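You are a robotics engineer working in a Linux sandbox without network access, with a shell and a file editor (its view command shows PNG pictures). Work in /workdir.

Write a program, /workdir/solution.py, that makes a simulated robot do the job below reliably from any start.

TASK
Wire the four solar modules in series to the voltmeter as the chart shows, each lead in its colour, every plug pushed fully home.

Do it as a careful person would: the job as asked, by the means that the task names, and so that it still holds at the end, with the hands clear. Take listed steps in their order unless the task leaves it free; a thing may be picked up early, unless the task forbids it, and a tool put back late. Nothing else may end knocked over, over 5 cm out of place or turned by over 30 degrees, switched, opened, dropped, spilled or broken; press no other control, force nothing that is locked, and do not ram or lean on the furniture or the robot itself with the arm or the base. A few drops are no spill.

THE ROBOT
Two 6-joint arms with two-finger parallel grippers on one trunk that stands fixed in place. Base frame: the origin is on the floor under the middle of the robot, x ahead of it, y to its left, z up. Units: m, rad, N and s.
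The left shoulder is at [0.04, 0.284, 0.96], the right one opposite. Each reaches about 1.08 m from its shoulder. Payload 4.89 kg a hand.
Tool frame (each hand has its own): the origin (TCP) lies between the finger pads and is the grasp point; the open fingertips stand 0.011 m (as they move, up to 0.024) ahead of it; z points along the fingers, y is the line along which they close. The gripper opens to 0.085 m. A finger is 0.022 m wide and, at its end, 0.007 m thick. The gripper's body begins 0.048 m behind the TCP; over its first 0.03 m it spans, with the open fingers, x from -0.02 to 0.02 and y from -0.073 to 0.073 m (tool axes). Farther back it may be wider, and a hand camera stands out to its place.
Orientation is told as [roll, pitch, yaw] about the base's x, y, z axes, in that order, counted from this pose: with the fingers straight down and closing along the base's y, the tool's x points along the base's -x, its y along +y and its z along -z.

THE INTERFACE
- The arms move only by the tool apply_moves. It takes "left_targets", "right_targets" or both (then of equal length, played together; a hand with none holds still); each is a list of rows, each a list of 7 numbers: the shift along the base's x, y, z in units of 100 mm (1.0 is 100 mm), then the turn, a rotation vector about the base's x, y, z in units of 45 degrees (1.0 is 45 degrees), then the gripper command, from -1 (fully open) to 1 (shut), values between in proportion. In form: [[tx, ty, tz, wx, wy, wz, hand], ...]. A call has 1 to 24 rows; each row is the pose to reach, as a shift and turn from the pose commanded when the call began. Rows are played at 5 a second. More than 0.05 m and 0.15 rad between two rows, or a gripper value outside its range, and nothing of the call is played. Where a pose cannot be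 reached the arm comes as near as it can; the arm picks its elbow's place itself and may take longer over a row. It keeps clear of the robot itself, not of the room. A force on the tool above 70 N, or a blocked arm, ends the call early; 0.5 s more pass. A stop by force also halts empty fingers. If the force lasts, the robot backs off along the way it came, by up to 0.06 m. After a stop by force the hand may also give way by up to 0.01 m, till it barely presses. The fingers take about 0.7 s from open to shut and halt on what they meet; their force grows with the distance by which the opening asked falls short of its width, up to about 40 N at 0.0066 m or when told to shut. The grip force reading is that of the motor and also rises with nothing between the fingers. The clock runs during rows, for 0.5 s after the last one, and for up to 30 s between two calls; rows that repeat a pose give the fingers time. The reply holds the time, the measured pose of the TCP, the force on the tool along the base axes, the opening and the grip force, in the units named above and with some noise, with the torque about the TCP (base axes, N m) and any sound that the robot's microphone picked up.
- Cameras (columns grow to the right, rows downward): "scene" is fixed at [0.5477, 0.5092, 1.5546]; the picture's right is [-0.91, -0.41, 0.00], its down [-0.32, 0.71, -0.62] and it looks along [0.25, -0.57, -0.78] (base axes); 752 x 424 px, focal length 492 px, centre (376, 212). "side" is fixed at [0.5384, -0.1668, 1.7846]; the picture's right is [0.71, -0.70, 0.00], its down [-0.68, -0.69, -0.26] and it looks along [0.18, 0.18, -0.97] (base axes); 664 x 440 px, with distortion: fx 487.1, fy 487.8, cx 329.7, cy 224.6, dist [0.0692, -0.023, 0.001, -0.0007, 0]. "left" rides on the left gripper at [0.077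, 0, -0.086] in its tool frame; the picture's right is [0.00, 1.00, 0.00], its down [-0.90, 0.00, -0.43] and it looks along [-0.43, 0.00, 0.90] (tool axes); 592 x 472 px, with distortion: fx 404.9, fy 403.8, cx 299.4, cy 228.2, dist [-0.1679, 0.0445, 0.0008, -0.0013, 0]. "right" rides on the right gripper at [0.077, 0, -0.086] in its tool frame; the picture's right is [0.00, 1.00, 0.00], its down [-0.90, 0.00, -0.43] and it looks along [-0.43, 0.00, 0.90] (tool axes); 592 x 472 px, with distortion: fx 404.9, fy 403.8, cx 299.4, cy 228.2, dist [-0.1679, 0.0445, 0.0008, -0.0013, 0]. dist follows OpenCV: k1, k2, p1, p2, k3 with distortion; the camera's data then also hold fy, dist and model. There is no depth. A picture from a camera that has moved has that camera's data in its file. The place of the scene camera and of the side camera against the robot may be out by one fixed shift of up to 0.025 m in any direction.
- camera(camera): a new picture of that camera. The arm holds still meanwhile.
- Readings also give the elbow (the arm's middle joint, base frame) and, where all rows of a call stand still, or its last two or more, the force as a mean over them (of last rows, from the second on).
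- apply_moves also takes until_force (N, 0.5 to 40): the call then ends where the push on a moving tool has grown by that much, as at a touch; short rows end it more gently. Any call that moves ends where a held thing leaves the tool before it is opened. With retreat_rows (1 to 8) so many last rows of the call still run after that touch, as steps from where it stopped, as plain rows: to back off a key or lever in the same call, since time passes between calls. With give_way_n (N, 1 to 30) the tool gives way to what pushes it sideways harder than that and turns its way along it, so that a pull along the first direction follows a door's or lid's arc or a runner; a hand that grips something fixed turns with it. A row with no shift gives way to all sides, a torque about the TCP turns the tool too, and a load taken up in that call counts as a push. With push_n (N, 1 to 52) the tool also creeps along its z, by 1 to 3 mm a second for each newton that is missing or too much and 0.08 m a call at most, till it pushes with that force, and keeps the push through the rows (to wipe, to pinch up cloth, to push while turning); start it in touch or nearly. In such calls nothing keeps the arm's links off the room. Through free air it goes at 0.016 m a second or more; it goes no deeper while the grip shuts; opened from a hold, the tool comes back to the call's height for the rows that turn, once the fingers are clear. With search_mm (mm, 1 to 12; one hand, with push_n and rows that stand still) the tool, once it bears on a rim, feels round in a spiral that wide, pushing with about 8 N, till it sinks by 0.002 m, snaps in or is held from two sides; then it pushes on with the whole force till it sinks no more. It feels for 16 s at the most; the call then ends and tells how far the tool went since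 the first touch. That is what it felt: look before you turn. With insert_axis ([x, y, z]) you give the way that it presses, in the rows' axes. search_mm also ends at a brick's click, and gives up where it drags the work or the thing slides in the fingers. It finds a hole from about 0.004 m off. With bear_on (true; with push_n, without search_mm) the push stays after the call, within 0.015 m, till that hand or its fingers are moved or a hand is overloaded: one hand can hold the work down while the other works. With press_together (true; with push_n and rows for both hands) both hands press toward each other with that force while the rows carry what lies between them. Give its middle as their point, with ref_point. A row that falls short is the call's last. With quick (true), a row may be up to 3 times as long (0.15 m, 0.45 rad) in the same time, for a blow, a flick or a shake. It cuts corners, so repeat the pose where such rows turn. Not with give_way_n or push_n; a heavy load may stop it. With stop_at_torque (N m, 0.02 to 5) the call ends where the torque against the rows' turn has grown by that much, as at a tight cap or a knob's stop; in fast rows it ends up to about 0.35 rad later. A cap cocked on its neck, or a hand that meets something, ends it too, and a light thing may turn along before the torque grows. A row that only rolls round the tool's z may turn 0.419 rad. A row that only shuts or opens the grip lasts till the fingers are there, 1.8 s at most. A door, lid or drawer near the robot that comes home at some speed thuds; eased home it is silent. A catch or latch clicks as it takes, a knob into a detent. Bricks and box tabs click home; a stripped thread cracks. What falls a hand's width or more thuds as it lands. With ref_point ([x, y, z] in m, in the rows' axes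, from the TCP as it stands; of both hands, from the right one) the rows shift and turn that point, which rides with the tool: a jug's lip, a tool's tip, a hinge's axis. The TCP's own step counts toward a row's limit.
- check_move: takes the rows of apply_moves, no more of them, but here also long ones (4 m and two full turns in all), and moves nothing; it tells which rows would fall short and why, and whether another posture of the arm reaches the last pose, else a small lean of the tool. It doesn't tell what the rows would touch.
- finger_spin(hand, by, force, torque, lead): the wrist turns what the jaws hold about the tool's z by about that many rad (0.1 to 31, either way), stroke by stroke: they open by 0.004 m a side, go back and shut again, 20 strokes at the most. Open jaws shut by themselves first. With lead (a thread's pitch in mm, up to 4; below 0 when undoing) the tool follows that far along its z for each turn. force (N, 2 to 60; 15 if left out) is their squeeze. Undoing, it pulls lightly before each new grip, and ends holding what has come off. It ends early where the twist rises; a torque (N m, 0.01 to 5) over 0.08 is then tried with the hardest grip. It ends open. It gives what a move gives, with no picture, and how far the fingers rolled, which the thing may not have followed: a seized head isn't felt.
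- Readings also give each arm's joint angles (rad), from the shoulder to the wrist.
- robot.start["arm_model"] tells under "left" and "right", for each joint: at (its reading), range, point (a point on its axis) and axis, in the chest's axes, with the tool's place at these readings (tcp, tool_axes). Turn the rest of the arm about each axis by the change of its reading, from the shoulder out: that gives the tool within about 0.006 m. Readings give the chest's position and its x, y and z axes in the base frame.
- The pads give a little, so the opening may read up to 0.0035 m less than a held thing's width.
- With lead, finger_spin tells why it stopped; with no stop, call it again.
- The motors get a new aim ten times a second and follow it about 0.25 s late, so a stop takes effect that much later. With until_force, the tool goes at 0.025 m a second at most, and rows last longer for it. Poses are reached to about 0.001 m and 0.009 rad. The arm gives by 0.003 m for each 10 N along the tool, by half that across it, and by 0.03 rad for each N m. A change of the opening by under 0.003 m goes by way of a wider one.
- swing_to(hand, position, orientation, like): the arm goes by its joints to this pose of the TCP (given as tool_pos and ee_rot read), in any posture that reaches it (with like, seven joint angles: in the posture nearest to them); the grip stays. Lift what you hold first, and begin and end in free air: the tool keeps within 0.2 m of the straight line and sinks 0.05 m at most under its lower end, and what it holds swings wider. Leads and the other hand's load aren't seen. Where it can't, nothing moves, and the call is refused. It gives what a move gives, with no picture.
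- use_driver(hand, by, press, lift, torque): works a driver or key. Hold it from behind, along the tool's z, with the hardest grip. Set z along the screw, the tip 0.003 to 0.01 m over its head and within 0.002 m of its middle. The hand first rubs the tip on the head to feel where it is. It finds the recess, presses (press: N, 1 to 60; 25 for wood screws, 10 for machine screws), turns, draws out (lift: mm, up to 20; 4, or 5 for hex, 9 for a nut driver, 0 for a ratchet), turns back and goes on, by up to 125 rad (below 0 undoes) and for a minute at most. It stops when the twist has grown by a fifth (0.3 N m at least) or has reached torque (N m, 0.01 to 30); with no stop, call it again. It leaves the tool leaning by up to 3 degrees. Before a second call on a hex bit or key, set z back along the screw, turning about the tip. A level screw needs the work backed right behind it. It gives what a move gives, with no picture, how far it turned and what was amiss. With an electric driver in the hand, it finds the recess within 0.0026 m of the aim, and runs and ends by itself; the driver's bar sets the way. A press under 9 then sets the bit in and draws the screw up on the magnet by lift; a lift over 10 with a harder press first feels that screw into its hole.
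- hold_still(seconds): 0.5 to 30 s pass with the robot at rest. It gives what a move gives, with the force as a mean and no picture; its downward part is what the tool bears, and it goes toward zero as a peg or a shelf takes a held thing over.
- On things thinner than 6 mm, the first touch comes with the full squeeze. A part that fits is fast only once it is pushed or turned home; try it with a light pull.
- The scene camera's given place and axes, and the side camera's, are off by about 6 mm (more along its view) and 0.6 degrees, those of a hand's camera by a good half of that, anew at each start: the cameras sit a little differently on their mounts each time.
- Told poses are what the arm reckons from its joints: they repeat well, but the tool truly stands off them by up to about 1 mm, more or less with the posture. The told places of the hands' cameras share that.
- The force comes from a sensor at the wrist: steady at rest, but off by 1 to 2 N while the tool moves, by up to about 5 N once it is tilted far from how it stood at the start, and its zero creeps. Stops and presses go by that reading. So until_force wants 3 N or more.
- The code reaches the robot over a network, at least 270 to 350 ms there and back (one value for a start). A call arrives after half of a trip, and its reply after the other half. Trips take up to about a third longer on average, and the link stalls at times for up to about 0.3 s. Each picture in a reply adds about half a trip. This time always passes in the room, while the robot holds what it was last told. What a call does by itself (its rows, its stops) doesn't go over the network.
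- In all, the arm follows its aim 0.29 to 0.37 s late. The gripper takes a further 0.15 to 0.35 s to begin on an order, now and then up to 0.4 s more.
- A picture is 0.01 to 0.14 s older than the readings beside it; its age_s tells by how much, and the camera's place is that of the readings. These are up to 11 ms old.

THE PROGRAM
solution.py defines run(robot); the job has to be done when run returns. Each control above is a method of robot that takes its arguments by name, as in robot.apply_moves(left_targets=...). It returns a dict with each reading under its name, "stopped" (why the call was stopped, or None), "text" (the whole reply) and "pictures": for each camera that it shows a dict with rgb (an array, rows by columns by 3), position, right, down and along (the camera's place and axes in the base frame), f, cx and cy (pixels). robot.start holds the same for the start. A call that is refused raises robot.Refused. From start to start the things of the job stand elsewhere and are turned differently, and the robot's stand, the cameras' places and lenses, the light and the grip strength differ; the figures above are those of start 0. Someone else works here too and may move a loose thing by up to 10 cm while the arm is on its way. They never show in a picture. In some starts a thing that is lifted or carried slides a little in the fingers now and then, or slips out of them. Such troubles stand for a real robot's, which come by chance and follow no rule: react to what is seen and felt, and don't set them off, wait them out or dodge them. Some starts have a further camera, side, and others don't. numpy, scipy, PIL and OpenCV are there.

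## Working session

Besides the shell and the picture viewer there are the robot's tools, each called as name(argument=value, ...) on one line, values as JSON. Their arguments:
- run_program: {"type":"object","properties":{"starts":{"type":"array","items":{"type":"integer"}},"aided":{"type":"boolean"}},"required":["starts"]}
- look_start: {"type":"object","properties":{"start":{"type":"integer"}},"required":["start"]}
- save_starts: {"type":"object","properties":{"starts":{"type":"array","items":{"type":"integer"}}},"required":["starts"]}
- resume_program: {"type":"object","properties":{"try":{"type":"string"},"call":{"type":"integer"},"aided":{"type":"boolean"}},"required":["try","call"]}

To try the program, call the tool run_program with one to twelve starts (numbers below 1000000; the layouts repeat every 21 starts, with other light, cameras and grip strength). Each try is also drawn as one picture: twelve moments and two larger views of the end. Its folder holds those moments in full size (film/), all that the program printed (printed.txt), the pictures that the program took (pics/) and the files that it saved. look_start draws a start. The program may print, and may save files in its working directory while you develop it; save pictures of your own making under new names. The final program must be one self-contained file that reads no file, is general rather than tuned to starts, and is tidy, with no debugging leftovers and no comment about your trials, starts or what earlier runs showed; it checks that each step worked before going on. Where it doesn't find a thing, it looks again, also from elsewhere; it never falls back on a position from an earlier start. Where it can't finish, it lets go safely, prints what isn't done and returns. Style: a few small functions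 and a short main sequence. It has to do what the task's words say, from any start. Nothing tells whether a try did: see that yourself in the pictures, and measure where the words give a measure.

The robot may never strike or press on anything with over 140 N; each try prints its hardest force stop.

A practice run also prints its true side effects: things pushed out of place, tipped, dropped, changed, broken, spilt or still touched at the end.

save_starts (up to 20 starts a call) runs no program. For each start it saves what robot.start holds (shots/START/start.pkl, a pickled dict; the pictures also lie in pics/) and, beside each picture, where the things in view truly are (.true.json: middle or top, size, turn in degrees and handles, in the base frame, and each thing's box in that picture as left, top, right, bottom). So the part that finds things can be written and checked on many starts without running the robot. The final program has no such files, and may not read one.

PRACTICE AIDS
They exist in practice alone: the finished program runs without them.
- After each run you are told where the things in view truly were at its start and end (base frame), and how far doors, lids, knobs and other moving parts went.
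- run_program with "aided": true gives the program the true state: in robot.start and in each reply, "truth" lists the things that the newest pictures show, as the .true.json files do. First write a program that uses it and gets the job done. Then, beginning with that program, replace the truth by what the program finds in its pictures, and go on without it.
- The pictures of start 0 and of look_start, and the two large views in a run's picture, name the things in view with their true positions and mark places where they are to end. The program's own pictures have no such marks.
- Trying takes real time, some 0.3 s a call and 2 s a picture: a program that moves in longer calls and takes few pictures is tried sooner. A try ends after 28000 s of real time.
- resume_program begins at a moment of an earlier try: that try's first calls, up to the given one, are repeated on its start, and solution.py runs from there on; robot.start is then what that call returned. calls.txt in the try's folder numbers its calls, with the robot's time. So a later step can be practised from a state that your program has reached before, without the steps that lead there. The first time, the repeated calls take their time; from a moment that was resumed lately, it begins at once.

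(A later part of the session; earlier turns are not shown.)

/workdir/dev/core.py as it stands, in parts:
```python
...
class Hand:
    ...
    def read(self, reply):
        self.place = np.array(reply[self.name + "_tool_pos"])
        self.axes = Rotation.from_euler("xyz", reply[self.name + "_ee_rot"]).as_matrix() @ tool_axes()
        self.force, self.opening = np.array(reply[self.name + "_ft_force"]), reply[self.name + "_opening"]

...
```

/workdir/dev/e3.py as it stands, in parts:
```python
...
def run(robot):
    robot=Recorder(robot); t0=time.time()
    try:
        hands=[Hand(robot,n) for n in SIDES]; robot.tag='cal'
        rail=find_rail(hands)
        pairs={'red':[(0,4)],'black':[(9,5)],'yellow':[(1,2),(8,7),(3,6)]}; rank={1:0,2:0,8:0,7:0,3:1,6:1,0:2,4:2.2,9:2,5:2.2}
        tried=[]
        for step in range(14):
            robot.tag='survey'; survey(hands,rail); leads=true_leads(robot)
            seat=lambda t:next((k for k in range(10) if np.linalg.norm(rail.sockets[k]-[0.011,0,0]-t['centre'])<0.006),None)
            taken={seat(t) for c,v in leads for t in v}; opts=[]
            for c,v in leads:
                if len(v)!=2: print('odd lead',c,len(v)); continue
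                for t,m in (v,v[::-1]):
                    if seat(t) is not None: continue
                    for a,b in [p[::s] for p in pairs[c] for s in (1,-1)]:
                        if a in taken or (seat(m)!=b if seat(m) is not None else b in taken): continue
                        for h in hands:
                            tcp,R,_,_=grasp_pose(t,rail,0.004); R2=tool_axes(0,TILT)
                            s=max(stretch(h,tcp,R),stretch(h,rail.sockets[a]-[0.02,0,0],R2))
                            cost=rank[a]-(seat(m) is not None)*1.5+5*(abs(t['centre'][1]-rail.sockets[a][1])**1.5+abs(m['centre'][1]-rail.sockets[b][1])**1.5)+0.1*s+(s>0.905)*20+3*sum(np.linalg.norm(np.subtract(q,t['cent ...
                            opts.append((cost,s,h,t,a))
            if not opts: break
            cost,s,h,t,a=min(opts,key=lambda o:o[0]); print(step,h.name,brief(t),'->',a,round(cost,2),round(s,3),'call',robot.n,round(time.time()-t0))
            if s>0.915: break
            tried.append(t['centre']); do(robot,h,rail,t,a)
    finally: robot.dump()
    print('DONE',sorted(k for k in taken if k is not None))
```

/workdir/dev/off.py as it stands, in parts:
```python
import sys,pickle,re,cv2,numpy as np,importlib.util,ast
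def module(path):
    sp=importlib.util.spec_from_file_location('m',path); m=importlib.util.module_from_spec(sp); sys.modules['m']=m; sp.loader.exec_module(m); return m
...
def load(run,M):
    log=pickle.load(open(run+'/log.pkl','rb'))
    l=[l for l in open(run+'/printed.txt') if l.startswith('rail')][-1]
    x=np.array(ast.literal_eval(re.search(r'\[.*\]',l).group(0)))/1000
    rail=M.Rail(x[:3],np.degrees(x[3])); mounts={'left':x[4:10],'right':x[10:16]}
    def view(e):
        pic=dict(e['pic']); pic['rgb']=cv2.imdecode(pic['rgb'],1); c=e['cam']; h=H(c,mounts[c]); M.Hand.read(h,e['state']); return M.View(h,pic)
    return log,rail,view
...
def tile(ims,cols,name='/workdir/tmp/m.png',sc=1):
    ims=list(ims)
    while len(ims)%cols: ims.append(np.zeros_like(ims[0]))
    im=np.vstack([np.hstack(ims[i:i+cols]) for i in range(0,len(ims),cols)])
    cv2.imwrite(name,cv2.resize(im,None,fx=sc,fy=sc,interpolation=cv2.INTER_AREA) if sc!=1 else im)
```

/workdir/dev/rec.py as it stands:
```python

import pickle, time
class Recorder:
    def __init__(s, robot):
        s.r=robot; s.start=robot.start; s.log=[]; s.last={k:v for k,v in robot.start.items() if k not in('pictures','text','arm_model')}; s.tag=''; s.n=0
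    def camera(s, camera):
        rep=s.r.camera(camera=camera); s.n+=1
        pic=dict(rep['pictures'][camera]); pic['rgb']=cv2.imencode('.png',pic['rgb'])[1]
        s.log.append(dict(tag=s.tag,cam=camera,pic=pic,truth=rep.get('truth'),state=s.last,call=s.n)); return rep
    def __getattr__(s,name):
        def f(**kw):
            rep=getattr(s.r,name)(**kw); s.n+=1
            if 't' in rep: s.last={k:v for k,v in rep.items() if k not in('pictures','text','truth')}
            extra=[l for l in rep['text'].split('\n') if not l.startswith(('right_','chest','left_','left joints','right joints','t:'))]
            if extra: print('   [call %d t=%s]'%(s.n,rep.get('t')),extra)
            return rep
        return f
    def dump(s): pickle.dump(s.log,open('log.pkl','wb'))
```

View /workdir/tmp/m.png

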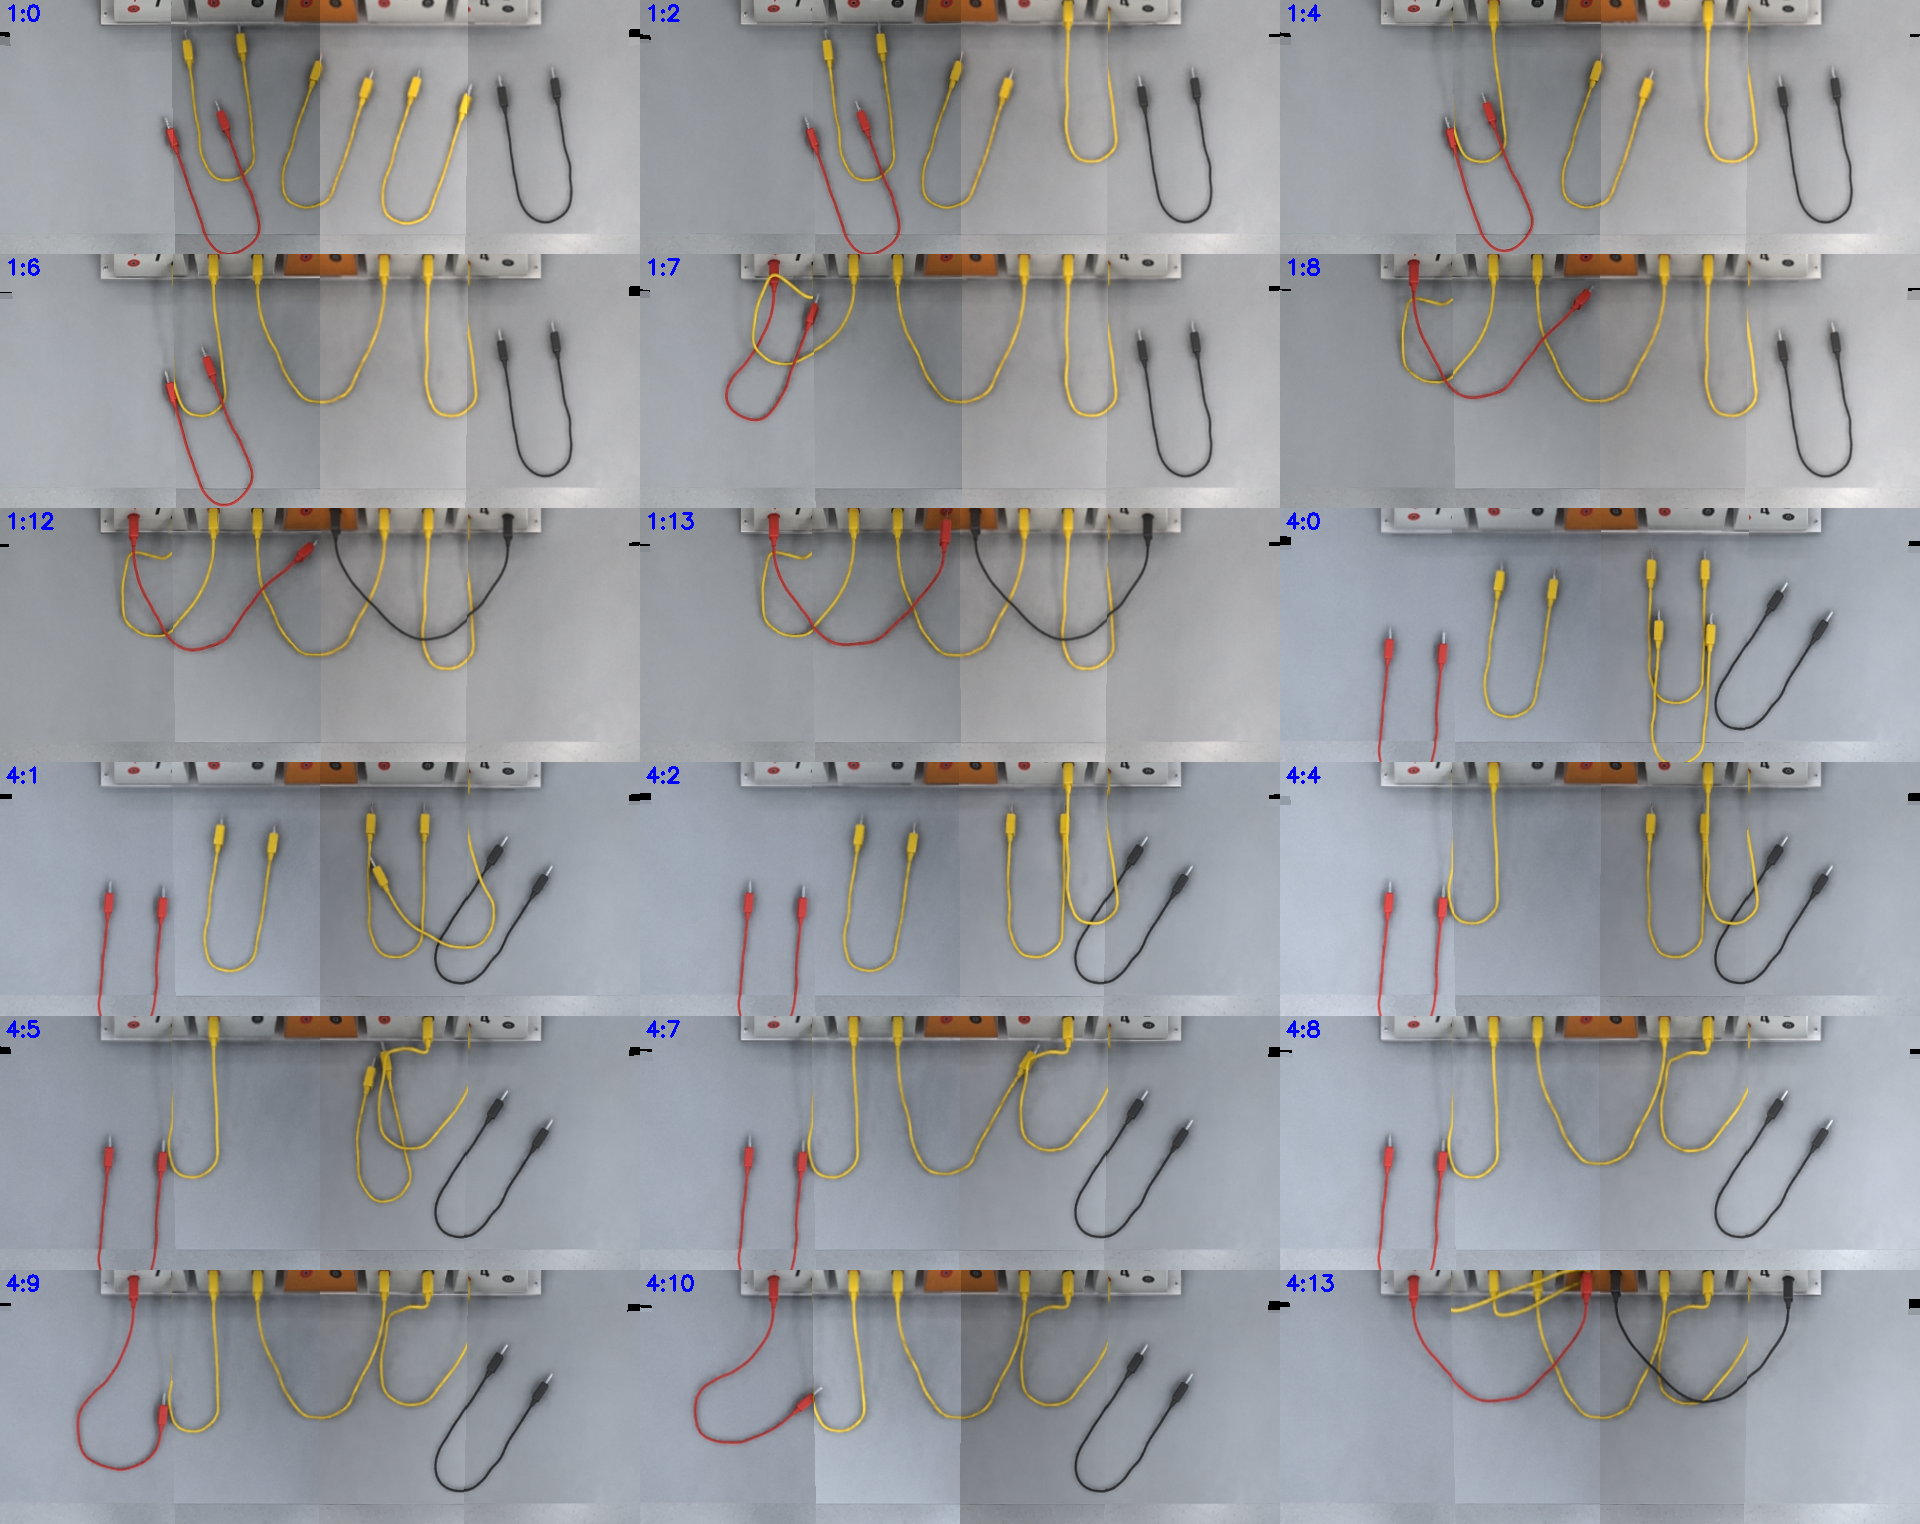

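```bash
cd /workdir; sed -e 's/0:2,4:2.2,9:2,5:2.2/0:-2,4:9,9:-2,5:9/; s/range(14)/range(5)/; s/if s>0.915: break/if s>0.915 or step==4: break/' dev/e3.py > dev/e4.py; cat >> dev/e4.py <<'E'
    print('.\n'*900)
E
cat dev/core.py dev/rec.py dev/e4.py > solution.py; python3 - <<'E'
s=open('/workdir/solution.py').read()
s=s.replace("    print('.\\n'*900)\n","")
s=s.replace("import pickle, time\n","import pickle, time, builtins\ndef print(*a):\n    with open('notes.txt','a') as f: builtins.print(*a,file=f)\n")
open('/workdir/solution.py','w').write(s)
r=open('/workdir/dev/rec.py').read().replace("import pickle, time\n","import pickle, time, builtins\ndef print(*a):\n    with open('notes.txt','a') as f: builtins.print(*a,file=f)\n")
open('/workdir/dev/rec.py','w').write(r)
E
```

```text
(no output)
```

run_program(starts=[2,3,5,6,8,12,14,15,16,18], aided=true)

```text
start 2: the program ran to its end; ended at 169 s after 115 calls; force stops 0; side effects: none; picture: runs/006_start2/film.png
truly, at the start (base frame, m): red lead middle [0.574, 0.174, 0.738]; red plug middle [0.694, 0.216, 0.746], turned -90.0 degrees; red plug middle [0.695, 0.136, 0.747], turned -90.0 degrees; yellow lead middle [0.702, 0.111, 0.743]; yellow plug middle [0.823, 0.136, 0.746], turned -93.0 degrees; yellow plug middle [0.819, 0.056, 0.746], turned -93.0 degrees; yellow lead middle [0.671, -0.082, 0.743]; yellow plug middle [0.779, -0.014, 0.746], turned -76.0 degrees; yellow plug middle [0.798, -0.092, 0.746], turned -79.0 degrees; yellow lead middle [0.67, -0.153, 0.744]; yellow plug middle [0.798, -0.14, 0.746], turned -99.0 degrees; yellow plug middle [0.779, -0.219, 0.746], turned -104.0 degrees; black lead middle [0.591, -0.319, 0.741]; black plug middle [0.711, -0.273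, 0.746], turned -87.0 degrees; black plug middle [0.715, -0.353, 0.746], turned -87.0 degrees
truly, at the end (base frame, m): red lead middle [0.707, 0.236, 0.753]; red plug middle [0.886, 0.253, 0.782], turned -90.0 degrees; red plug middle [0.67, 0.085, 0.747], turned -153.0 degrees; yellow lead middle [0.703, 0.111, 0.743]; yellow plug middle [0.823, 0.136, 0.746], turned -93.0 degrees; yellow plug middle [0.819, 0.056, 0.746], turned -93.0 degrees; yellow lead middle [0.692, -0.115, 0.744]; yellow plug middle [0.778, -0.013, 0.746], turned -65.0 degrees; yellow plug middle [0.806, -0.084, 0.746], turned -48.0 degrees; yellow lead middle [0.741, -0.209, 0.753]; yellow plug middle [0.826, -0.12, 0.747], turned -78.0 degrees; yellow plug middle [0.886, -0.254, 0.782], turned -90.0 degrees; black lead middle [0.736, -0.343, 0.752]; black plug middle [0.739, -0.219, 0.746], turned -31.0 degrees; black plug middle [0.886, -0.314, 0.782], turned -90.0 degrees

start 3: the program ran to its end; ended at 182 s after 120 calls; force stops 0; side effects: none; picture: runs/006_start3/film.png
truly, at the start (base frame, m): red lead middle [0.706, 0.301, 0.743]; red plug middle [0.825, 0.346, 0.746], turned -88.0 degrees; red plug middle [0.829, 0.266, 0.746], turned -88.0 degrees; yellow lead middle [0.632, 0.071, 0.743]; yellow plug middle [0.749, 0.114, 0.746], turned -87.0 degrees; yellow plug middle [0.757, 0.035, 0.746], turned -93.0 degrees; yellow lead middle [0.701, -0.02, 0.743]; yellow plug middle [0.83, -0.017, 0.746], turned -109.0 degrees; yellow plug middle [0.805, -0.093, 0.746], turned -107.0 degrees; yellow lead middle [0.674, -0.136, 0.743]; yellow plug middle [0.802, -0.141, 0.746], turned -110.0 degrees; yellow plug middle [0.774, -0.216, 0.746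], turned -110.0 degrees; black lead middle [0.743, -0.281, 0.743]; black plug middle [0.863, -0.235, 0.746], turned -87.0 degrees; black plug middle [0.866, -0.315, 0.746], turned -87.0 degrees
truly, at the end (base frame, m): red lead middle [0.748, 0.249, 0.752]; red plug middle [0.886, 0.254, 0.782], turned -90.0 degrees; red plug middle [0.834, 0.263, 0.746], turned -58.0 degrees; yellow lead middle [0.632, 0.071, 0.743]; yellow plug middle [0.749, 0.114, 0.746], turned -87.0 degrees; yellow plug middle [0.757, 0.035, 0.746], turned -93.0 degrees; yellow lead middle [0.701, -0.02, 0.743]; yellow plug middle [0.83, -0.017, 0.746], turned -109.0 degrees; yellow plug middle [0.805, -0.093, 0.746], turned -107.0 degrees; yellow lead middle [0.767, -0.224, 0.762]; yellow plug middle [0.886, -0.187, 0.782], turned -90.0 degrees; yellow plug middle [0.886, -0.254, 0.782], turned -90.0 degrees; black lead middle [0.755, -0.284, 0.752]; black plug middle [0.863, -0.235, 0.746], turned -88.0 degrees; black plug middle [0.886, -0.314, 0.782], turned -90.0 degrees

start 5: the program ran to its end; ended at 188 s after 120 calls; force stops 0; side effects: none; picture: runs/006_start5/film.png
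truly, at the start (base frame, m): red lead middle [0.712, 0.144, 0.743]; red plug middle [0.799, 0.238, 0.746], turned -61.0 degrees; red plug middle [0.837, 0.168, 0.746], turned -61.0 degrees; yellow lead middle [0.739, 0.028, 0.743]; yellow plug middle [0.857, 0.078, 0.746], turned -85.0 degrees; yellow plug middle [0.864, -0.002, 0.746], turned -85.0 degrees; yellow lead middle [0.739, -0.064, 0.743]; yellow plug middle [0.866, -0.049, 0.746], turned -102.0 degrees; yellow plug middle [0.85, -0.127, 0.746], turned -102.0 degrees; yellow lead middle [0.685, -0.189, 0.743]; yellow plug middle [0.812, -0.208, 0.746], turned -116.0 degrees; yellow plug middle [0.776, -0.279, 0.746], turned -116.0 degrees; black lead middle [0.664, -0.472, 0.743]; black plug middle [0.782, -0.422, 0.746], turned -85.0 degrees; black plug middle [0.788, -0.501, 0.746], turned -85.0 degrees
truly, at the end (base frame, m): red lead middle [0.755, 0.136, 0.752]; red plug middle [0.886, 0.154, 0.782], turned -90.0 degrees; red plug middle [0.841, 0.168, 0.746], turned -46.0 degrees; yellow lead middle [0.767, 0.063, 0.762]; yellow plug middle [0.886, 0.094, 0.782], turned -90.0 degrees; yellow plug middle [0.886, 0.027, 0.782], turned -90.0 degrees; yellow lead middle [0.739, -0.064, 0.743]; yellow plug middle [0.866, -0.049, 0.746], turned -102.0 degrees; yellow plug middle [0.85, -0.127, 0.746], turned -102.0 degrees; yellow lead middle [0.685, -0.189, 0.743]; yellow plug middle [0.812, -0.208, 0.746], turned -116.0 degrees; yellow plug middle [0.776, -0.279, 0.746], turned -116.0 degrees; black lead middle [0.748, -0.412, 0.752]; black plug middle [0.84, -0.397, 0.746], turned -108.0 degrees; black plug middle [0.886, -0.414, 0.782], turned -90.0 degrees

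start 6: the program ran to its end; ended at 182 s after 120 calls; force stops 0; side effects: none; picture: runs/006_start6/film.png
truly, at the start (base frame, m): red lead middle [0.665, 0.188, 0.743]; red plug middle [0.785, 0.232, 0.746], turned -88.0 degrees; red plug middle [0.787, 0.152, 0.746], turned -88.0 degrees; yellow lead middle [0.625, -0.07, 0.743]; yellow plug middle [0.735, -0.005, 0.746], turned -78.0 degrees; yellow plug middle [0.752, -0.083, 0.746], turned -78.0 degrees; yellow lead middle [0.708, -0.172, 0.743]; yellow plug middle [0.842, -0.151, 0.746], turned -101.0 degrees; yellow plug middle [0.812, -0.233, 0.746], turned -91.0 degrees; yellow lead middle [0.723, -0.243, 0.744]; yellow plug middle [0.841, -0.194, 0.746], turned -86.0 degrees; yellow plug middle [0.847, -0.273, 0.746], turned -86.0 degrees; black lead middle [0.715, -0.43, 0.743]; black plug middle [0.828, -0.37, 0.746], turned -80.0 degrees; black plug middle [0.841, -0.449, 0.746], turned -80.0 degrees
truly, at the end (base frame, m): red lead middle [0.736, 0.211, 0.752]; red plug middle [0.885, 0.204, 0.782], turned -90.0 degrees; red plug middle [0.803, 0.135, 0.746], turned -106.0 degrees; yellow lead middle [0.625, -0.07, 0.743]; yellow plug middle [0.735, -0.005, 0.746], turned -78.0 degrees; yellow plug middle [0.752, -0.083, 0.746], turned -78.0 degrees; yellow lead middle [0.708, -0.172, 0.743]; yellow plug middle [0.842, -0.151, 0.746], turned -101.0 degrees; yellow plug middle [0.812, -0.233, 0.746], turned -91.0 degrees; yellow lead middle [0.767, -0.275, 0.762]; yellow plug middle [0.886, -0.237, 0.782], turned -90.0 degrees; yellow plug middle [0.886, -0.304, 0.782], turned -90.0 degrees; black lead middle [0.747, -0.359, 0.752]; black plug middle [0.834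, -0.367, 0.746], turned -120.0 degrees; black plug middle [0.886, -0.364, 0.782], turned -90.0 degrees

start 8: the program ran to its end; ended at 178 s after 120 calls; force stops 0; side effects: none; picture: runs/006_start8/film.png
truly, at the start (base frame, m): red lead middle [0.73, 0.266, 0.743]; red plug middle [0.818, 0.358, 0.746], turned -62.0 degrees; red plug middle [0.856, 0.288, 0.746], turned -62.0 degrees; yellow lead middle [0.635, 0.044, 0.743]; yellow plug middle [0.762, 0.048, 0.746], turned -106.0 degrees; yellow plug middle [0.74, -0.029, 0.746], turned -107.0 degrees; yellow lead middle [0.734, 0.05, 0.743]; yellow plug middle [0.859, 0.076, 0.746], turned -96.0 degrees; yellow plug middle [0.851, -0.003, 0.746], turned -96.0 degrees; yellow lead middle [0.7, -0.171, 0.743]; yellow plug middle [0.814, -0.113, 0.746], turned -81.0 degrees; yellow plug middle [0.826, -0.192, 0.746], turned -81.0 degrees; black lead middle [0.737, -0.336, 0.743]; black plug middle [0.862, -0.309, 0.746], turned -96.0 degrees; black plug middle [0.853, -0.389, 0.746], turned -96.0 degrees
truly, at the end (base frame, m): red lead middle [0.762, 0.242, 0.752]; red plug middle [0.886, 0.254, 0.782], turned -90.0 degrees; red plug middle [0.856, 0.287, 0.746], turned -53.0 degrees; yellow lead middle [0.635, 0.044, 0.743]; yellow plug middle [0.762, 0.048, 0.746], turned -106.0 degrees; yellow plug middle [0.74, -0.029, 0.746], turned -107.0 degrees; yellow lead middle [0.734, 0.05, 0.743]; yellow plug middle [0.859, 0.076, 0.746], turned -96.0 degrees; yellow plug middle [0.851, -0.003, 0.746], turned -96.0 degrees; yellow lead middle [0.767, -0.224, 0.762]; yellow plug middle [0.886, -0.187, 0.782], turned -90.0 degrees; yellow plug middle [0.886, -0.254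, 0.782], turned -90.0 degrees; black lead middle [0.757, -0.3, 0.752]; black plug middle [0.86, -0.309, 0.746], turned -113.0 degrees; black plug middle [0.886, -0.314, 0.782], turned -90.0 degrees

start 12: the program ran to its end; ended at 181 s after 120 calls; force stops 0; side effects: none; picture: runs/006_start12/film.png
truly, at the start (base frame, m): red lead middle [0.743, 0.325, 0.743]; red plug middle [0.87, 0.313, 0.746], turned -114.0 degrees; red plug middle [0.838, 0.24, 0.746], turned -114.0 degrees; yellow lead middle [0.726, -0.004, 0.743]; yellow plug middle [0.841, 0.054, 0.746], turned -82.0 degrees; yellow plug middle [0.852, -0.025, 0.746], turned -82.0 degrees; yellow lead middle [0.687, -0.034, 0.743]; yellow plug middle [0.808, 0.009, 0.746], turned -88.0 degrees; yellow plug middle [0.81, -0.071, 0.746], turned -88.0 degrees; yellow lead middle [0.663, -0.132, 0.743]; yellow plug middle [0.79, -0.152, 0.746], turned -117.0 degrees; yellow plug middle [0.753, -0.223, 0.746], turned -117.0 degrees; black lead middle [0.677, -0.354, 0.743]; black plug middle [0.798, -0.312, 0.746], turned -89.0 degrees; black plug middle [0.799, -0.392, 0.746], turned -89.0 degrees
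truly, at the end (base frame, m): red lead middle [0.747, 0.249, 0.752]; red plug middle [0.885, 0.254, 0.782], turned -90.0 degrees; red plug middle [0.84, 0.24, 0.746], turned -72.0 degrees; yellow lead middle [0.726, -0.004, 0.743]; yellow plug middle [0.841, 0.054, 0.746], turned -82.0 degrees; yellow plug middle [0.852, -0.025, 0.746], turned -82.0 degrees; yellow lead middle [0.687, -0.034, 0.743]; yellow plug middle [0.808, 0.009, 0.746], turned -88.0 degrees; yellow plug middle [0.81, -0.071, 0.746], turned -88.0 degrees; yellow lead middle [0.767, -0.224, 0.762]; yellow plug middle [0.886, -0.187, 0.782], turned -90.0 degrees; yellow plug middle [0.886, -0.254, 0.782], turned -90.0 degrees; black lead middle [0.744, -0.313, 0.752]; black plug middle [0.832, -0.296, 0.746], turned -107.0 degrees; black plug middle [0.886, -0.314, 0.782], turned -90.0 degrees

start 14: the program ran to its end; ended at 189 s after 120 calls; force stops 0; side effects: none; picture: runs/006_start14/film.png
truly, at the start (base frame, m): red lead middle [0.652, 0.332, 0.743]; red plug middle [0.775, 0.364, 0.746], turned -94.0 degrees; red plug middle [0.77, 0.284, 0.746], turned -94.0 degrees; yellow lead middle [0.622, 0.041, 0.744]; yellow plug middle [0.745, 0.081, 0.746], turned -91.0 degrees; yellow plug middle [0.742, 0.003, 0.747], turned -88.0 degrees; yellow lead middle [0.698, 0.098, 0.743]; yellow plug middle [0.815, 0.16, 0.746], turned -80.0 degrees; yellow plug middle [0.819, 0.081, 0.746], turned -78.0 degrees; yellow lead middle [0.716, 0.009, 0.744]; yellow plug middle [0.839, -0.017, 0.746], turned -117.0 degrees; yellow plug middle [0.803, -0.086, 0.746], turned -121.0 degrees; black lead middle [0.675, -0.348, 0.743]; black plug middle [0.774, -0.268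, 0.746], turned -69.0 degrees; black plug middle [0.802, -0.342, 0.746], turned -69.0 degrees
truly, at the end (base frame, m): red lead middle [0.727, 0.328, 0.753]; red plug middle [0.886, 0.303, 0.782], turned -90.0 degrees; red plug middle [0.772, 0.282, 0.746], turned -83.0 degrees; yellow lead middle [0.666, 0.125, 0.744]; yellow plug middle [0.792, 0.13, 0.746], turned -119.0 degrees; yellow plug middle [0.761, 0.023, 0.746], turned -122.0 degrees; yellow lead middle [0.768, 0.2, 0.761]; yellow plug middle [0.886, 0.243, 0.782], turned -90.0 degrees; yellow plug middle [0.886, 0.177, 0.782], turned -90.0 degrees; yellow lead middle [0.767, 0.085, 0.75]; yellow plug middle [0.86, 0.045, 0.748], turned -163.0 degrees; yellow plug middle [0.793, -0.072, 0.746], turned -150.0 degrees; black lead middle [0.745, -0.271, 0.752]; black plug middle [0.832, -0.23, 0.746], turned -94.0 degrees; black plug middle [0.886, -0.264, 0.782], turned -90.0 degrees

start 15: the program ran to its end; ended at 174 s after 120 calls; force stops 0; side effects: none; picture: runs/006_start15/film.png
truly, at the start (base frame, m): red lead middle [0.699, 0.323, 0.743]; red plug middle [0.824, 0.349, 0.746], turned -97.0 degrees; red plug middle [0.814, 0.27, 0.746], turned -97.0 degrees; yellow lead middle [0.713, 0.147, 0.743]; yellow plug middle [0.814, 0.226, 0.746], turned -70.0 degrees; yellow plug middle [0.841, 0.151, 0.746], turned -70.0 degrees; yellow lead middle [0.704, -0.001, 0.743]; yellow plug middle [0.798, 0.086, 0.746], turned -65.0 degrees; yellow plug middle [0.831, 0.013, 0.746], turned -65.0 degrees; yellow lead middle [0.619, -0.029, 0.743]; yellow plug middle [0.731, 0.035, 0.747], turned -80.0 degrees; yellow plug middle [0.745, -0.045, 0.746], turned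 -74.0 degrees; black lead middle [0.733, -0.23, 0.743]; black plug middle [0.858, -0.204, 0.746], turned -96.0 degrees; black plug middle [0.849, -0.284, 0.746], turned -96.0 degrees
truly, at the end (base frame, m): red lead middle [0.74, 0.305, 0.752]; red plug middle [0.886, 0.304, 0.782], turned -90.0 degrees; red plug middle [0.821, 0.266, 0.746], turned -82.0 degrees; yellow lead middle [0.767, 0.214, 0.762]; yellow plug middle [0.886, 0.244, 0.782], turned -90.0 degrees; yellow plug middle [0.886, 0.177, 0.782], turned -90.0 degrees; yellow lead middle [0.704, -0.001, 0.743]; yellow plug middle [0.798, 0.086, 0.746], turned -65.0 degrees; yellow plug middle [0.831, 0.013, 0.746], turned -65.0 degrees; yellow lead middle [0.619, -0.029, 0.743]; yellow plug middle [0.731, 0.035, 0.747], turned -80.0 degrees; yellow plug middle [0.745, -0.045, 0.746], turned -74.0 degrees; black lead middle [0.753, -0.238, 0.752]; black plug middle [0.858, -0.204, 0.746], turned -97.0 degrees; black plug middle [0.886, -0.264, 0.782], turned -90.0 degrees

start 16: the program ran to its end; ended at 183 s after 120 calls; force stops 0; side effects: none; picture: runs/006_start16/film.png
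truly, at the start (base frame, m): red lead middle [0.603, 0.157, 0.742]; red plug middle [0.714, 0.219, 0.746], turned -79.0 degrees; red plug middle [0.729, 0.141, 0.746], turned -79.0 degrees; yellow lead middle [0.716, 0.193, 0.748]; yellow plug middle [0.841, 0.209, 0.746], turned -101.0 degrees; yellow plug middle [0.825, 0.131, 0.746], turned -101.0 degrees; yellow lead middle [0.726, 0.063, 0.743]; yellow plug middle [0.85, 0.095, 0.746], turned -94.0 degrees; yellow plug middle [0.845, 0.015, 0.746], turned -94.0 degrees; yellow lead middle [0.683, -0.104, 0.743]; yellow plug middle [0.806, -0.138, 0.746], turned -124.0 degrees; yellow plug middle [0.762, -0.204, 0.746], turned -124.0 degrees; black lead middle [0.673, -0.271, 0.743]; black plug middle [0.8, -0.261, 0.746], turned -104.0 degrees; black plug middle [0.781, -0.339, 0.746], turned -104.0 degrees
truly, at the end (base frame, m): red lead middle [0.72, 0.232, 0.752]; red plug middle [0.886, 0.254, 0.782], turned -90.0 degrees; red plug middle [0.749, 0.113, 0.746], turned -129.0 degrees; yellow lead middle [0.777, 0.194, 0.768]; yellow plug middle [0.886, 0.194, 0.782], turned -90.0 degrees; yellow plug middle [0.886, 0.127, 0.782], turned -90.0 degrees; yellow lead middle [0.726, 0.062, 0.743]; yellow plug middle [0.85, 0.095, 0.746], turned -93.0 degrees; yellow plug middle [0.845, 0.015, 0.746], turned -94.0 degrees; yellow lead middle [0.683, -0.104, 0.743]; yellow plug middle [0.806, -0.138, 0.746], turned -124.0 degrees; yellow plug middle [0.762, -0.204, 0.746], turned -124.0 degrees; black lead middle [0.737, -0.309, 0.752]; black plug middle [0.814, -0.252, 0.746], turned -91.0 degrees; black plug middle [0.886, -0.314, 0.782], turned -90.0 degrees

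start 18: the program ran to its end; ended at 176 s after 120 calls; force stops 0; side effects: none; picture: runs/006_start18/film.png
truly, at the start (base frame, m): red lead middle [0.636, 0.117, 0.744]; red plug middle [0.705, 0.226, 0.746], turned -53.0 degrees; red plug middle [0.753, 0.162, 0.746], turned -53.0 degrees; yellow lead middle [0.663, 0.024, 0.744]; yellow plug middle [0.768, 0.086, 0.746], turned -77.0 degrees; yellow plug middle [0.794, 0.017, 0.746], turned -78.0 degrees; yellow lead middle [0.704, -0.131, 0.743]; yellow plug middle [0.792, -0.038, 0.746], turned -62.0 degrees; yellow plug middle [0.83, -0.109, 0.746], turned -61.0 degrees; yellow lead middle [0.628, -0.219, 0.743]; yellow plug middle [0.735, -0.15, 0.747], turned -74.0 degrees; yellow plug middle [0.755, -0.227, 0.746], turned -76.0 degrees; black lead middle [0.729, -0.414, 0.743]; black plug middle [0.851, -0.378, 0.746], turned -92.0 degrees; black plug middle [0.849, -0.458, 0.746], turned -92.0 degrees
truly, at the end (base frame, m): red lead middle [0.746, 0.18, 0.753]; red plug middle [0.886, 0.204, 0.782], turned -90.0 degrees; red plug middle [0.837, 0.102, 0.746], turned -105.0 degrees; yellow lead middle [0.768, 0.123, 0.762]; yellow plug middle [0.886, 0.144, 0.782], turned -90.0 degrees; yellow plug middle [0.886, 0.077, 0.782], turned -90.0 degrees; yellow lead middle [0.704, -0.131, 0.743]; yellow plug middle [0.792, -0.038, 0.746], turned -62.0 degrees; yellow plug middle [0.83, -0.109, 0.746], turned -61.0 degrees; yellow lead middle [0.628, -0.219, 0.743]; yellow plug middle [0.735, -0.15, 0.747], turned -74.0 degrees; yellow plug middle [0.755, -0.227, 0.746], turned -76.0 degrees; black lead middle [0.753, -0.361, 0.752]; black plug middle [0.85, -0.377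, 0.746], turned -116.0 degrees; black plug middle [0.886, -0.364, 0.782], turned -91.0 degrees
```

```bash
cd /workdir; sed -i "s#open(run+'/printed.txt')#open(run+('/notes.txt' if os.path.exists(run+'/notes.txt') else '/printed.txt'))#; s/^import sys,/import os,sys,/" dev/off.py; for d in runs/006*; do echo $d $(grep -E "^rail" $d/notes.txt | tail -1) $(grep -E "^[0-9]" $d/notes.txt | tail -1 | awk '{print $NF}'); grep -E "MOVED|odd|enter False|call .*\['" $d/notes.txt | grep -v "\['heard: snap'\]"| cut -c1-150; grep held $d/notes.txt | grep -vE -- "-90.0, (89|90|91)\)"; done; df -h . | tail -1; du -sh runs
cat > tmp/a.py <<'E'
import sys,glob; sys.path.insert(0,'dev')
from off import *
M=module('dev/core.py'); ims=[]
for d in sorted(glob.glob('runs/006*'))[:5]:
    log,rail,view=load(d,M)
    for tag in('held','aim'):
        for e in [e for e in log if e['tag']==tag][:3]:
            ims.append(cv2.resize(view(e).rgb[230:390,240:360,::-1].astype(np.uint8),None,fx=2,fy=2,interpolation=cv2.INTER_CUBIC))
tile(ims[:24],8)
E
python3 tmp/a.py
```

```text
runs/006_start12 rail 55 [895.5, -30.0, 781.6, -1.2, 2.3, 0.3, 6.0, -7.2, 2.5, 4.2, -0.9, -0.3, -1.4, -1.5, 3.6, -2.7] 0.39 233
runs/006_start14 rail 54 [896.2, 18.3, 781.8, 3.8, 0.1, -2.4, 4.2, -2.9, 5.2, -3.8, -0.2, -2.4, -6.3, 2.0, 0.7, -3.6] 0.27 252
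 held 0.0132 [ 0.9 -0.3  0.2] ('black plug', [0.847, -0.266, 0.782], -89.0, 90) [ 0.8466 -0.2656  0.7818]
 held 0.0127 [ 0.1 -0.3  0. ] ('yellow plug', [0.844, 0.243, 0.782], -89.0, 90) [0.8447 0.2419 0.7821]
runs/006_start15 rail 54 [897.5, 19.5, 782.1, 0.8, -0.1, -5.0, -1.3, -7.3, 5.9, 3.6, 1.3, 0.5, -4.1, -2.8, 3.4, -1.6] 0.31 238
   [call 1 t=2.2] ['head pan, tilt: [0.143, 0.787]']
   [call 4 t=5.6] ['head pan, tilt: [0.143, 0.787]']
   [call 7 t=9.0] ['head pan, tilt: [0.143, 0.787]']
   [call 10 t=12.6] ['head pan, tilt: [0.143, 0.787]']
   [call 13 t=16.1] ['head pan, tilt: [0.143, 0.787]']
   [call 16 t=19.8] ['head pan, tilt: [0.143, 0.787]']
   [call 19 t=24.1] ['head pan, tilt: [0.143, 0.787]']
   [call 22 t=27.5] ['head pan, tilt: [0.143, 0.787]']
   [call 25 t=31.2] ['head pan, tilt: [0.143, 0.787]']
   [call 27 t=33.4] ['head pan, tilt: [0.143, 0.787]']
   [call 29 t=36.4] ['head pan, tilt: [0.143, 0.787]']
   [call 30 t=38.1] ['head pan, tilt: [0.143, 0.787]']
   [call 31 t=40.2] ['head pan, tilt: [0.143, 0.787]']
   [call 33 t=42.9] ['head pan, tilt: [0.143, 0.787]']
   [call 35 t=45.1] ['head pan, tilt: [0.143, 0.787]']
   [call 37 t=48.4] ['head pan, tilt: [0.143, 0.787]']
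   [call 38 t=51.4] ['head pan, tilt: [0.143, 0.787]', 'heard: snap']
   [call 39 t=52.7] ['head pan, tilt: [0.143, 0.787]']
   [call 40 t=54.7] ['head pan, tilt: [0.143, 0.787]']
   [call 42 t=56.8] ['head pan, tilt: [0.143, 0.787]']
   [call 43 t=60.0] ['head pan, tilt: [0.143, 0.787]']
   [call 46 t=63.5] ['head pan, tilt: [0.143, 0.787]']
   [call 49 t=67.1] ['head pan, tilt: [0.143, 0.787]']
   [call 51 t=69.2] ['head pan, tilt: [0.143, 0.787]']
   [call 53 t=72.0] ['head pan, tilt: [0.143, 0.787]']
   [call 54 t=73.6] ['head pan, tilt: [0.143, 0.787]']
   [call 55 t=75.7] ['head pan, tilt: [0.143, 0.787]']
   [call 57 t=78.7] ['head pan, tilt: [0.143, 0.787]']
   [call 59 t=81.1] ['head pan, tilt: [0.143, 0.787]']
   [call 61 t=84.5] ['head pan, tilt: [0.143, 0.787]']
   [call 62 t=87.4] ['head pan, tilt: [0.143, 0.787]', 'heard: snap']
   [call 63 t=88.8] ['head pan, tilt: [0.143, 0.787]']
   [call 64 t=90.7] ['head pan, tilt: [0.143, 0.787]']
   [call 66 t=92.9] ['head pan, tilt: [0.143, 0.787]']
   [call 67 t=96.0] ['head pan, tilt: [0.143, 0.787]']
   [call 70 t=99.5] ['head pan, tilt: [0.143, 0.787]']
   [call 73 t=103.4] ['head pan, tilt: [0.143, 0.787]']
   [call 75 t=105.5] ['head pan, tilt: [0.143, 0.787]']
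   [call 77 t=108.5] ['head pan, tilt: [0.143, 0.787]']
   [call 78 t=110.0] ['head pan, tilt: [0.143, 0.787]']
   [call 79 t=112.1] ['head pan, tilt: [0.143, 0.787]']
   [call 81 t=114.9] ['head pan, tilt: [0.143, 0.787]']
   [call 83 t=117.2] ['head pan, tilt: [0.143, 0.787]']
   [call 85 t=120.7] ['head pan, tilt: [0.143, 0.787]']
   [call 86 t=123.6] ['head pan, tilt: [0.143, 0.787]', 'heard: snap']
   [call 87 t=125.0] ['head pan, tilt: [0.143, 0.787]']
   [call 88 t=126.9] ['head pan, tilt: [0.143, 0.787]']
   [call 90 t=129.1] ['head pan, tilt: [0.143, 0.787]']
   [call 91 t=132.2] ['head pan, tilt: [0.143, 0.787]']
   [call 94 t=135.7] ['head pan, tilt: [0.143, 0.787]']
   [call 97 t=139.8] ['head pan, tilt: [0.143, 0.787]']
   [call 99 t=142.0] ['head pan, tilt: [0.143, 0.787]']
   [call 101 t=144.9] ['head pan, tilt: [0.143, 0.787]']
   [call 102 t=146.7] ['head pan, tilt: [0.143, 0.787]']
   [call 103 t=149.0] ['head pan, tilt: [0.143, 0.787]']
   [call 105 t=151.9] ['head pan, tilt: [0.143, 0.787]']
   [call 107 t=154.2] ['head pan, tilt: [0.143, 0.787]']
   [call 109 t=157.5] ['head pan, tilt: [0.143, 0.787]']
   [call 110 t=160.4] ['head pan, tilt: [0.143, 0.787]', 'heard: snap']
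   [call 111 t=161.8] ['head pan, tilt: [0.143, 0.787]']
   [call 112 t=163.9] ['head pan, tilt: [0.143, 0.787]']
   [call 114 t=166.1] ['head pan, tilt: [0.143, 0.787]']
   [call 115 t=169.0] ['head pan, tilt: [0.143, 0.787]']
   [call 118 t=172.4] ['head pan, tilt: [0.143, 0.787]']
 held 0.0129 [-1.1  0.2 -0.3] ('yellow plug', [0.846, 0.244, 0.781], -89.0, 91) [0.8466 0.2439 0.7815]
runs/006_start16 rail 56 [896.6, -29.2, 782.1, -0.2, -3.8, -0.1, -2.9, -1.9, 2.1, -0.6, -1.9, -0.6, 2.0, -4.5, -2.3, -8.0] 0.26 258
runs/006_start18 rail 55 [897.1, -79.6, 781.8, -3.1, -0.8, -0.7, -5.5, -5.5, -3.1, -2.4, -0.5, -2.3, 2.0, -6.2, 1.3, -1.5] 0.25 250
runs/006_start2 rail 55 [896.1, -30.9, 781.9, 2.3, -1.3, 0.1, 2.0, 6.7, 3.4, -0.8, 3.4, 4.0, 0.8, -0.1, -2.1, -1.1] 0.46 213
   [call 103 t=154.2] ['stopped in row 6 (right hand): the held thing left the tool; the commanded pose is now the measured one']
 held 0.0131 [-2.   1.1 -0.5] ('yellow plug', [0.846, -0.254, 0.782], -89.0, 90) [ 0.8458 -0.2546  0.7819]
   [call 103 t=154.2] ['stopped in row 6 (right hand): the held thing left the tool; the commanded pose is now the measured one']
runs/006_start3 rail 54 [896.2, -30.5, 781.9, 1.5, -2.2, -0.7, -7.8, 1.3, 0.0, -1.1, 0.4, 4.7, -0.3, -8.5, 4.3, -9.1] 0.18 227
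 held 0.013 [-0.5  0.2  0. ] ('black plug', [0.845, -0.315, 0.782], -89.0, 90) [ 0.8455 -0.3149  0.7819]
 held 0.0133 [-0.3 -0.9  0.1] ('red plug', [0.845, 0.254, 0.782], -89.0, 90) [0.8445 0.254  0.7817]
 held 0.0133 [-0.5  0.1 -0.1] ('yellow plug', [0.846, -0.187, 0.782], -89.0, 90) [ 0.8459 -0.1874  0.7816]
runs/006_start5 rail 54 [896.9, -129.1, 781.8, -3.6, 1.9, -1.9, -5.5, 4.8, -0.3, 1.5, -1.6, 2.6, 1.1, 2.7, 1.8, -0.1] 0.36 252
runs/006_start6 rail 54 [896.4, -81.3, 781.7, 4.3, -0.4, 1.7, 3.5, 1.6, 0.6, -1.6, -2.3, -1.0, -3.7, -3.1, -0.2, 1.3] 0.27 237
 held 0.0129 [ 0.  -0.1  1.1] ('black plug', [0.847, -0.366, 0.782], -89.0, 92) [ 0.8467 -0.3657  0.782 ]
 held 0.0129 [0.5 0.  0.8] ('yellow plug', [0.846, -0.306, 0.781], -89.0, 90) [ 0.846  -0.3057  0.7813]
runs/006_start8 rail 55 [896.2, -30.3, 782.2, -0.2, -3.2, 0.3, -2.7, 3.4, 3.6, 0.4, -1.9, 0.8, 7.7, 2.6, 0.3, 0.1] 0.32 231
/dev/vda        252G  2.2G   79G   3% /
711M	runs
```

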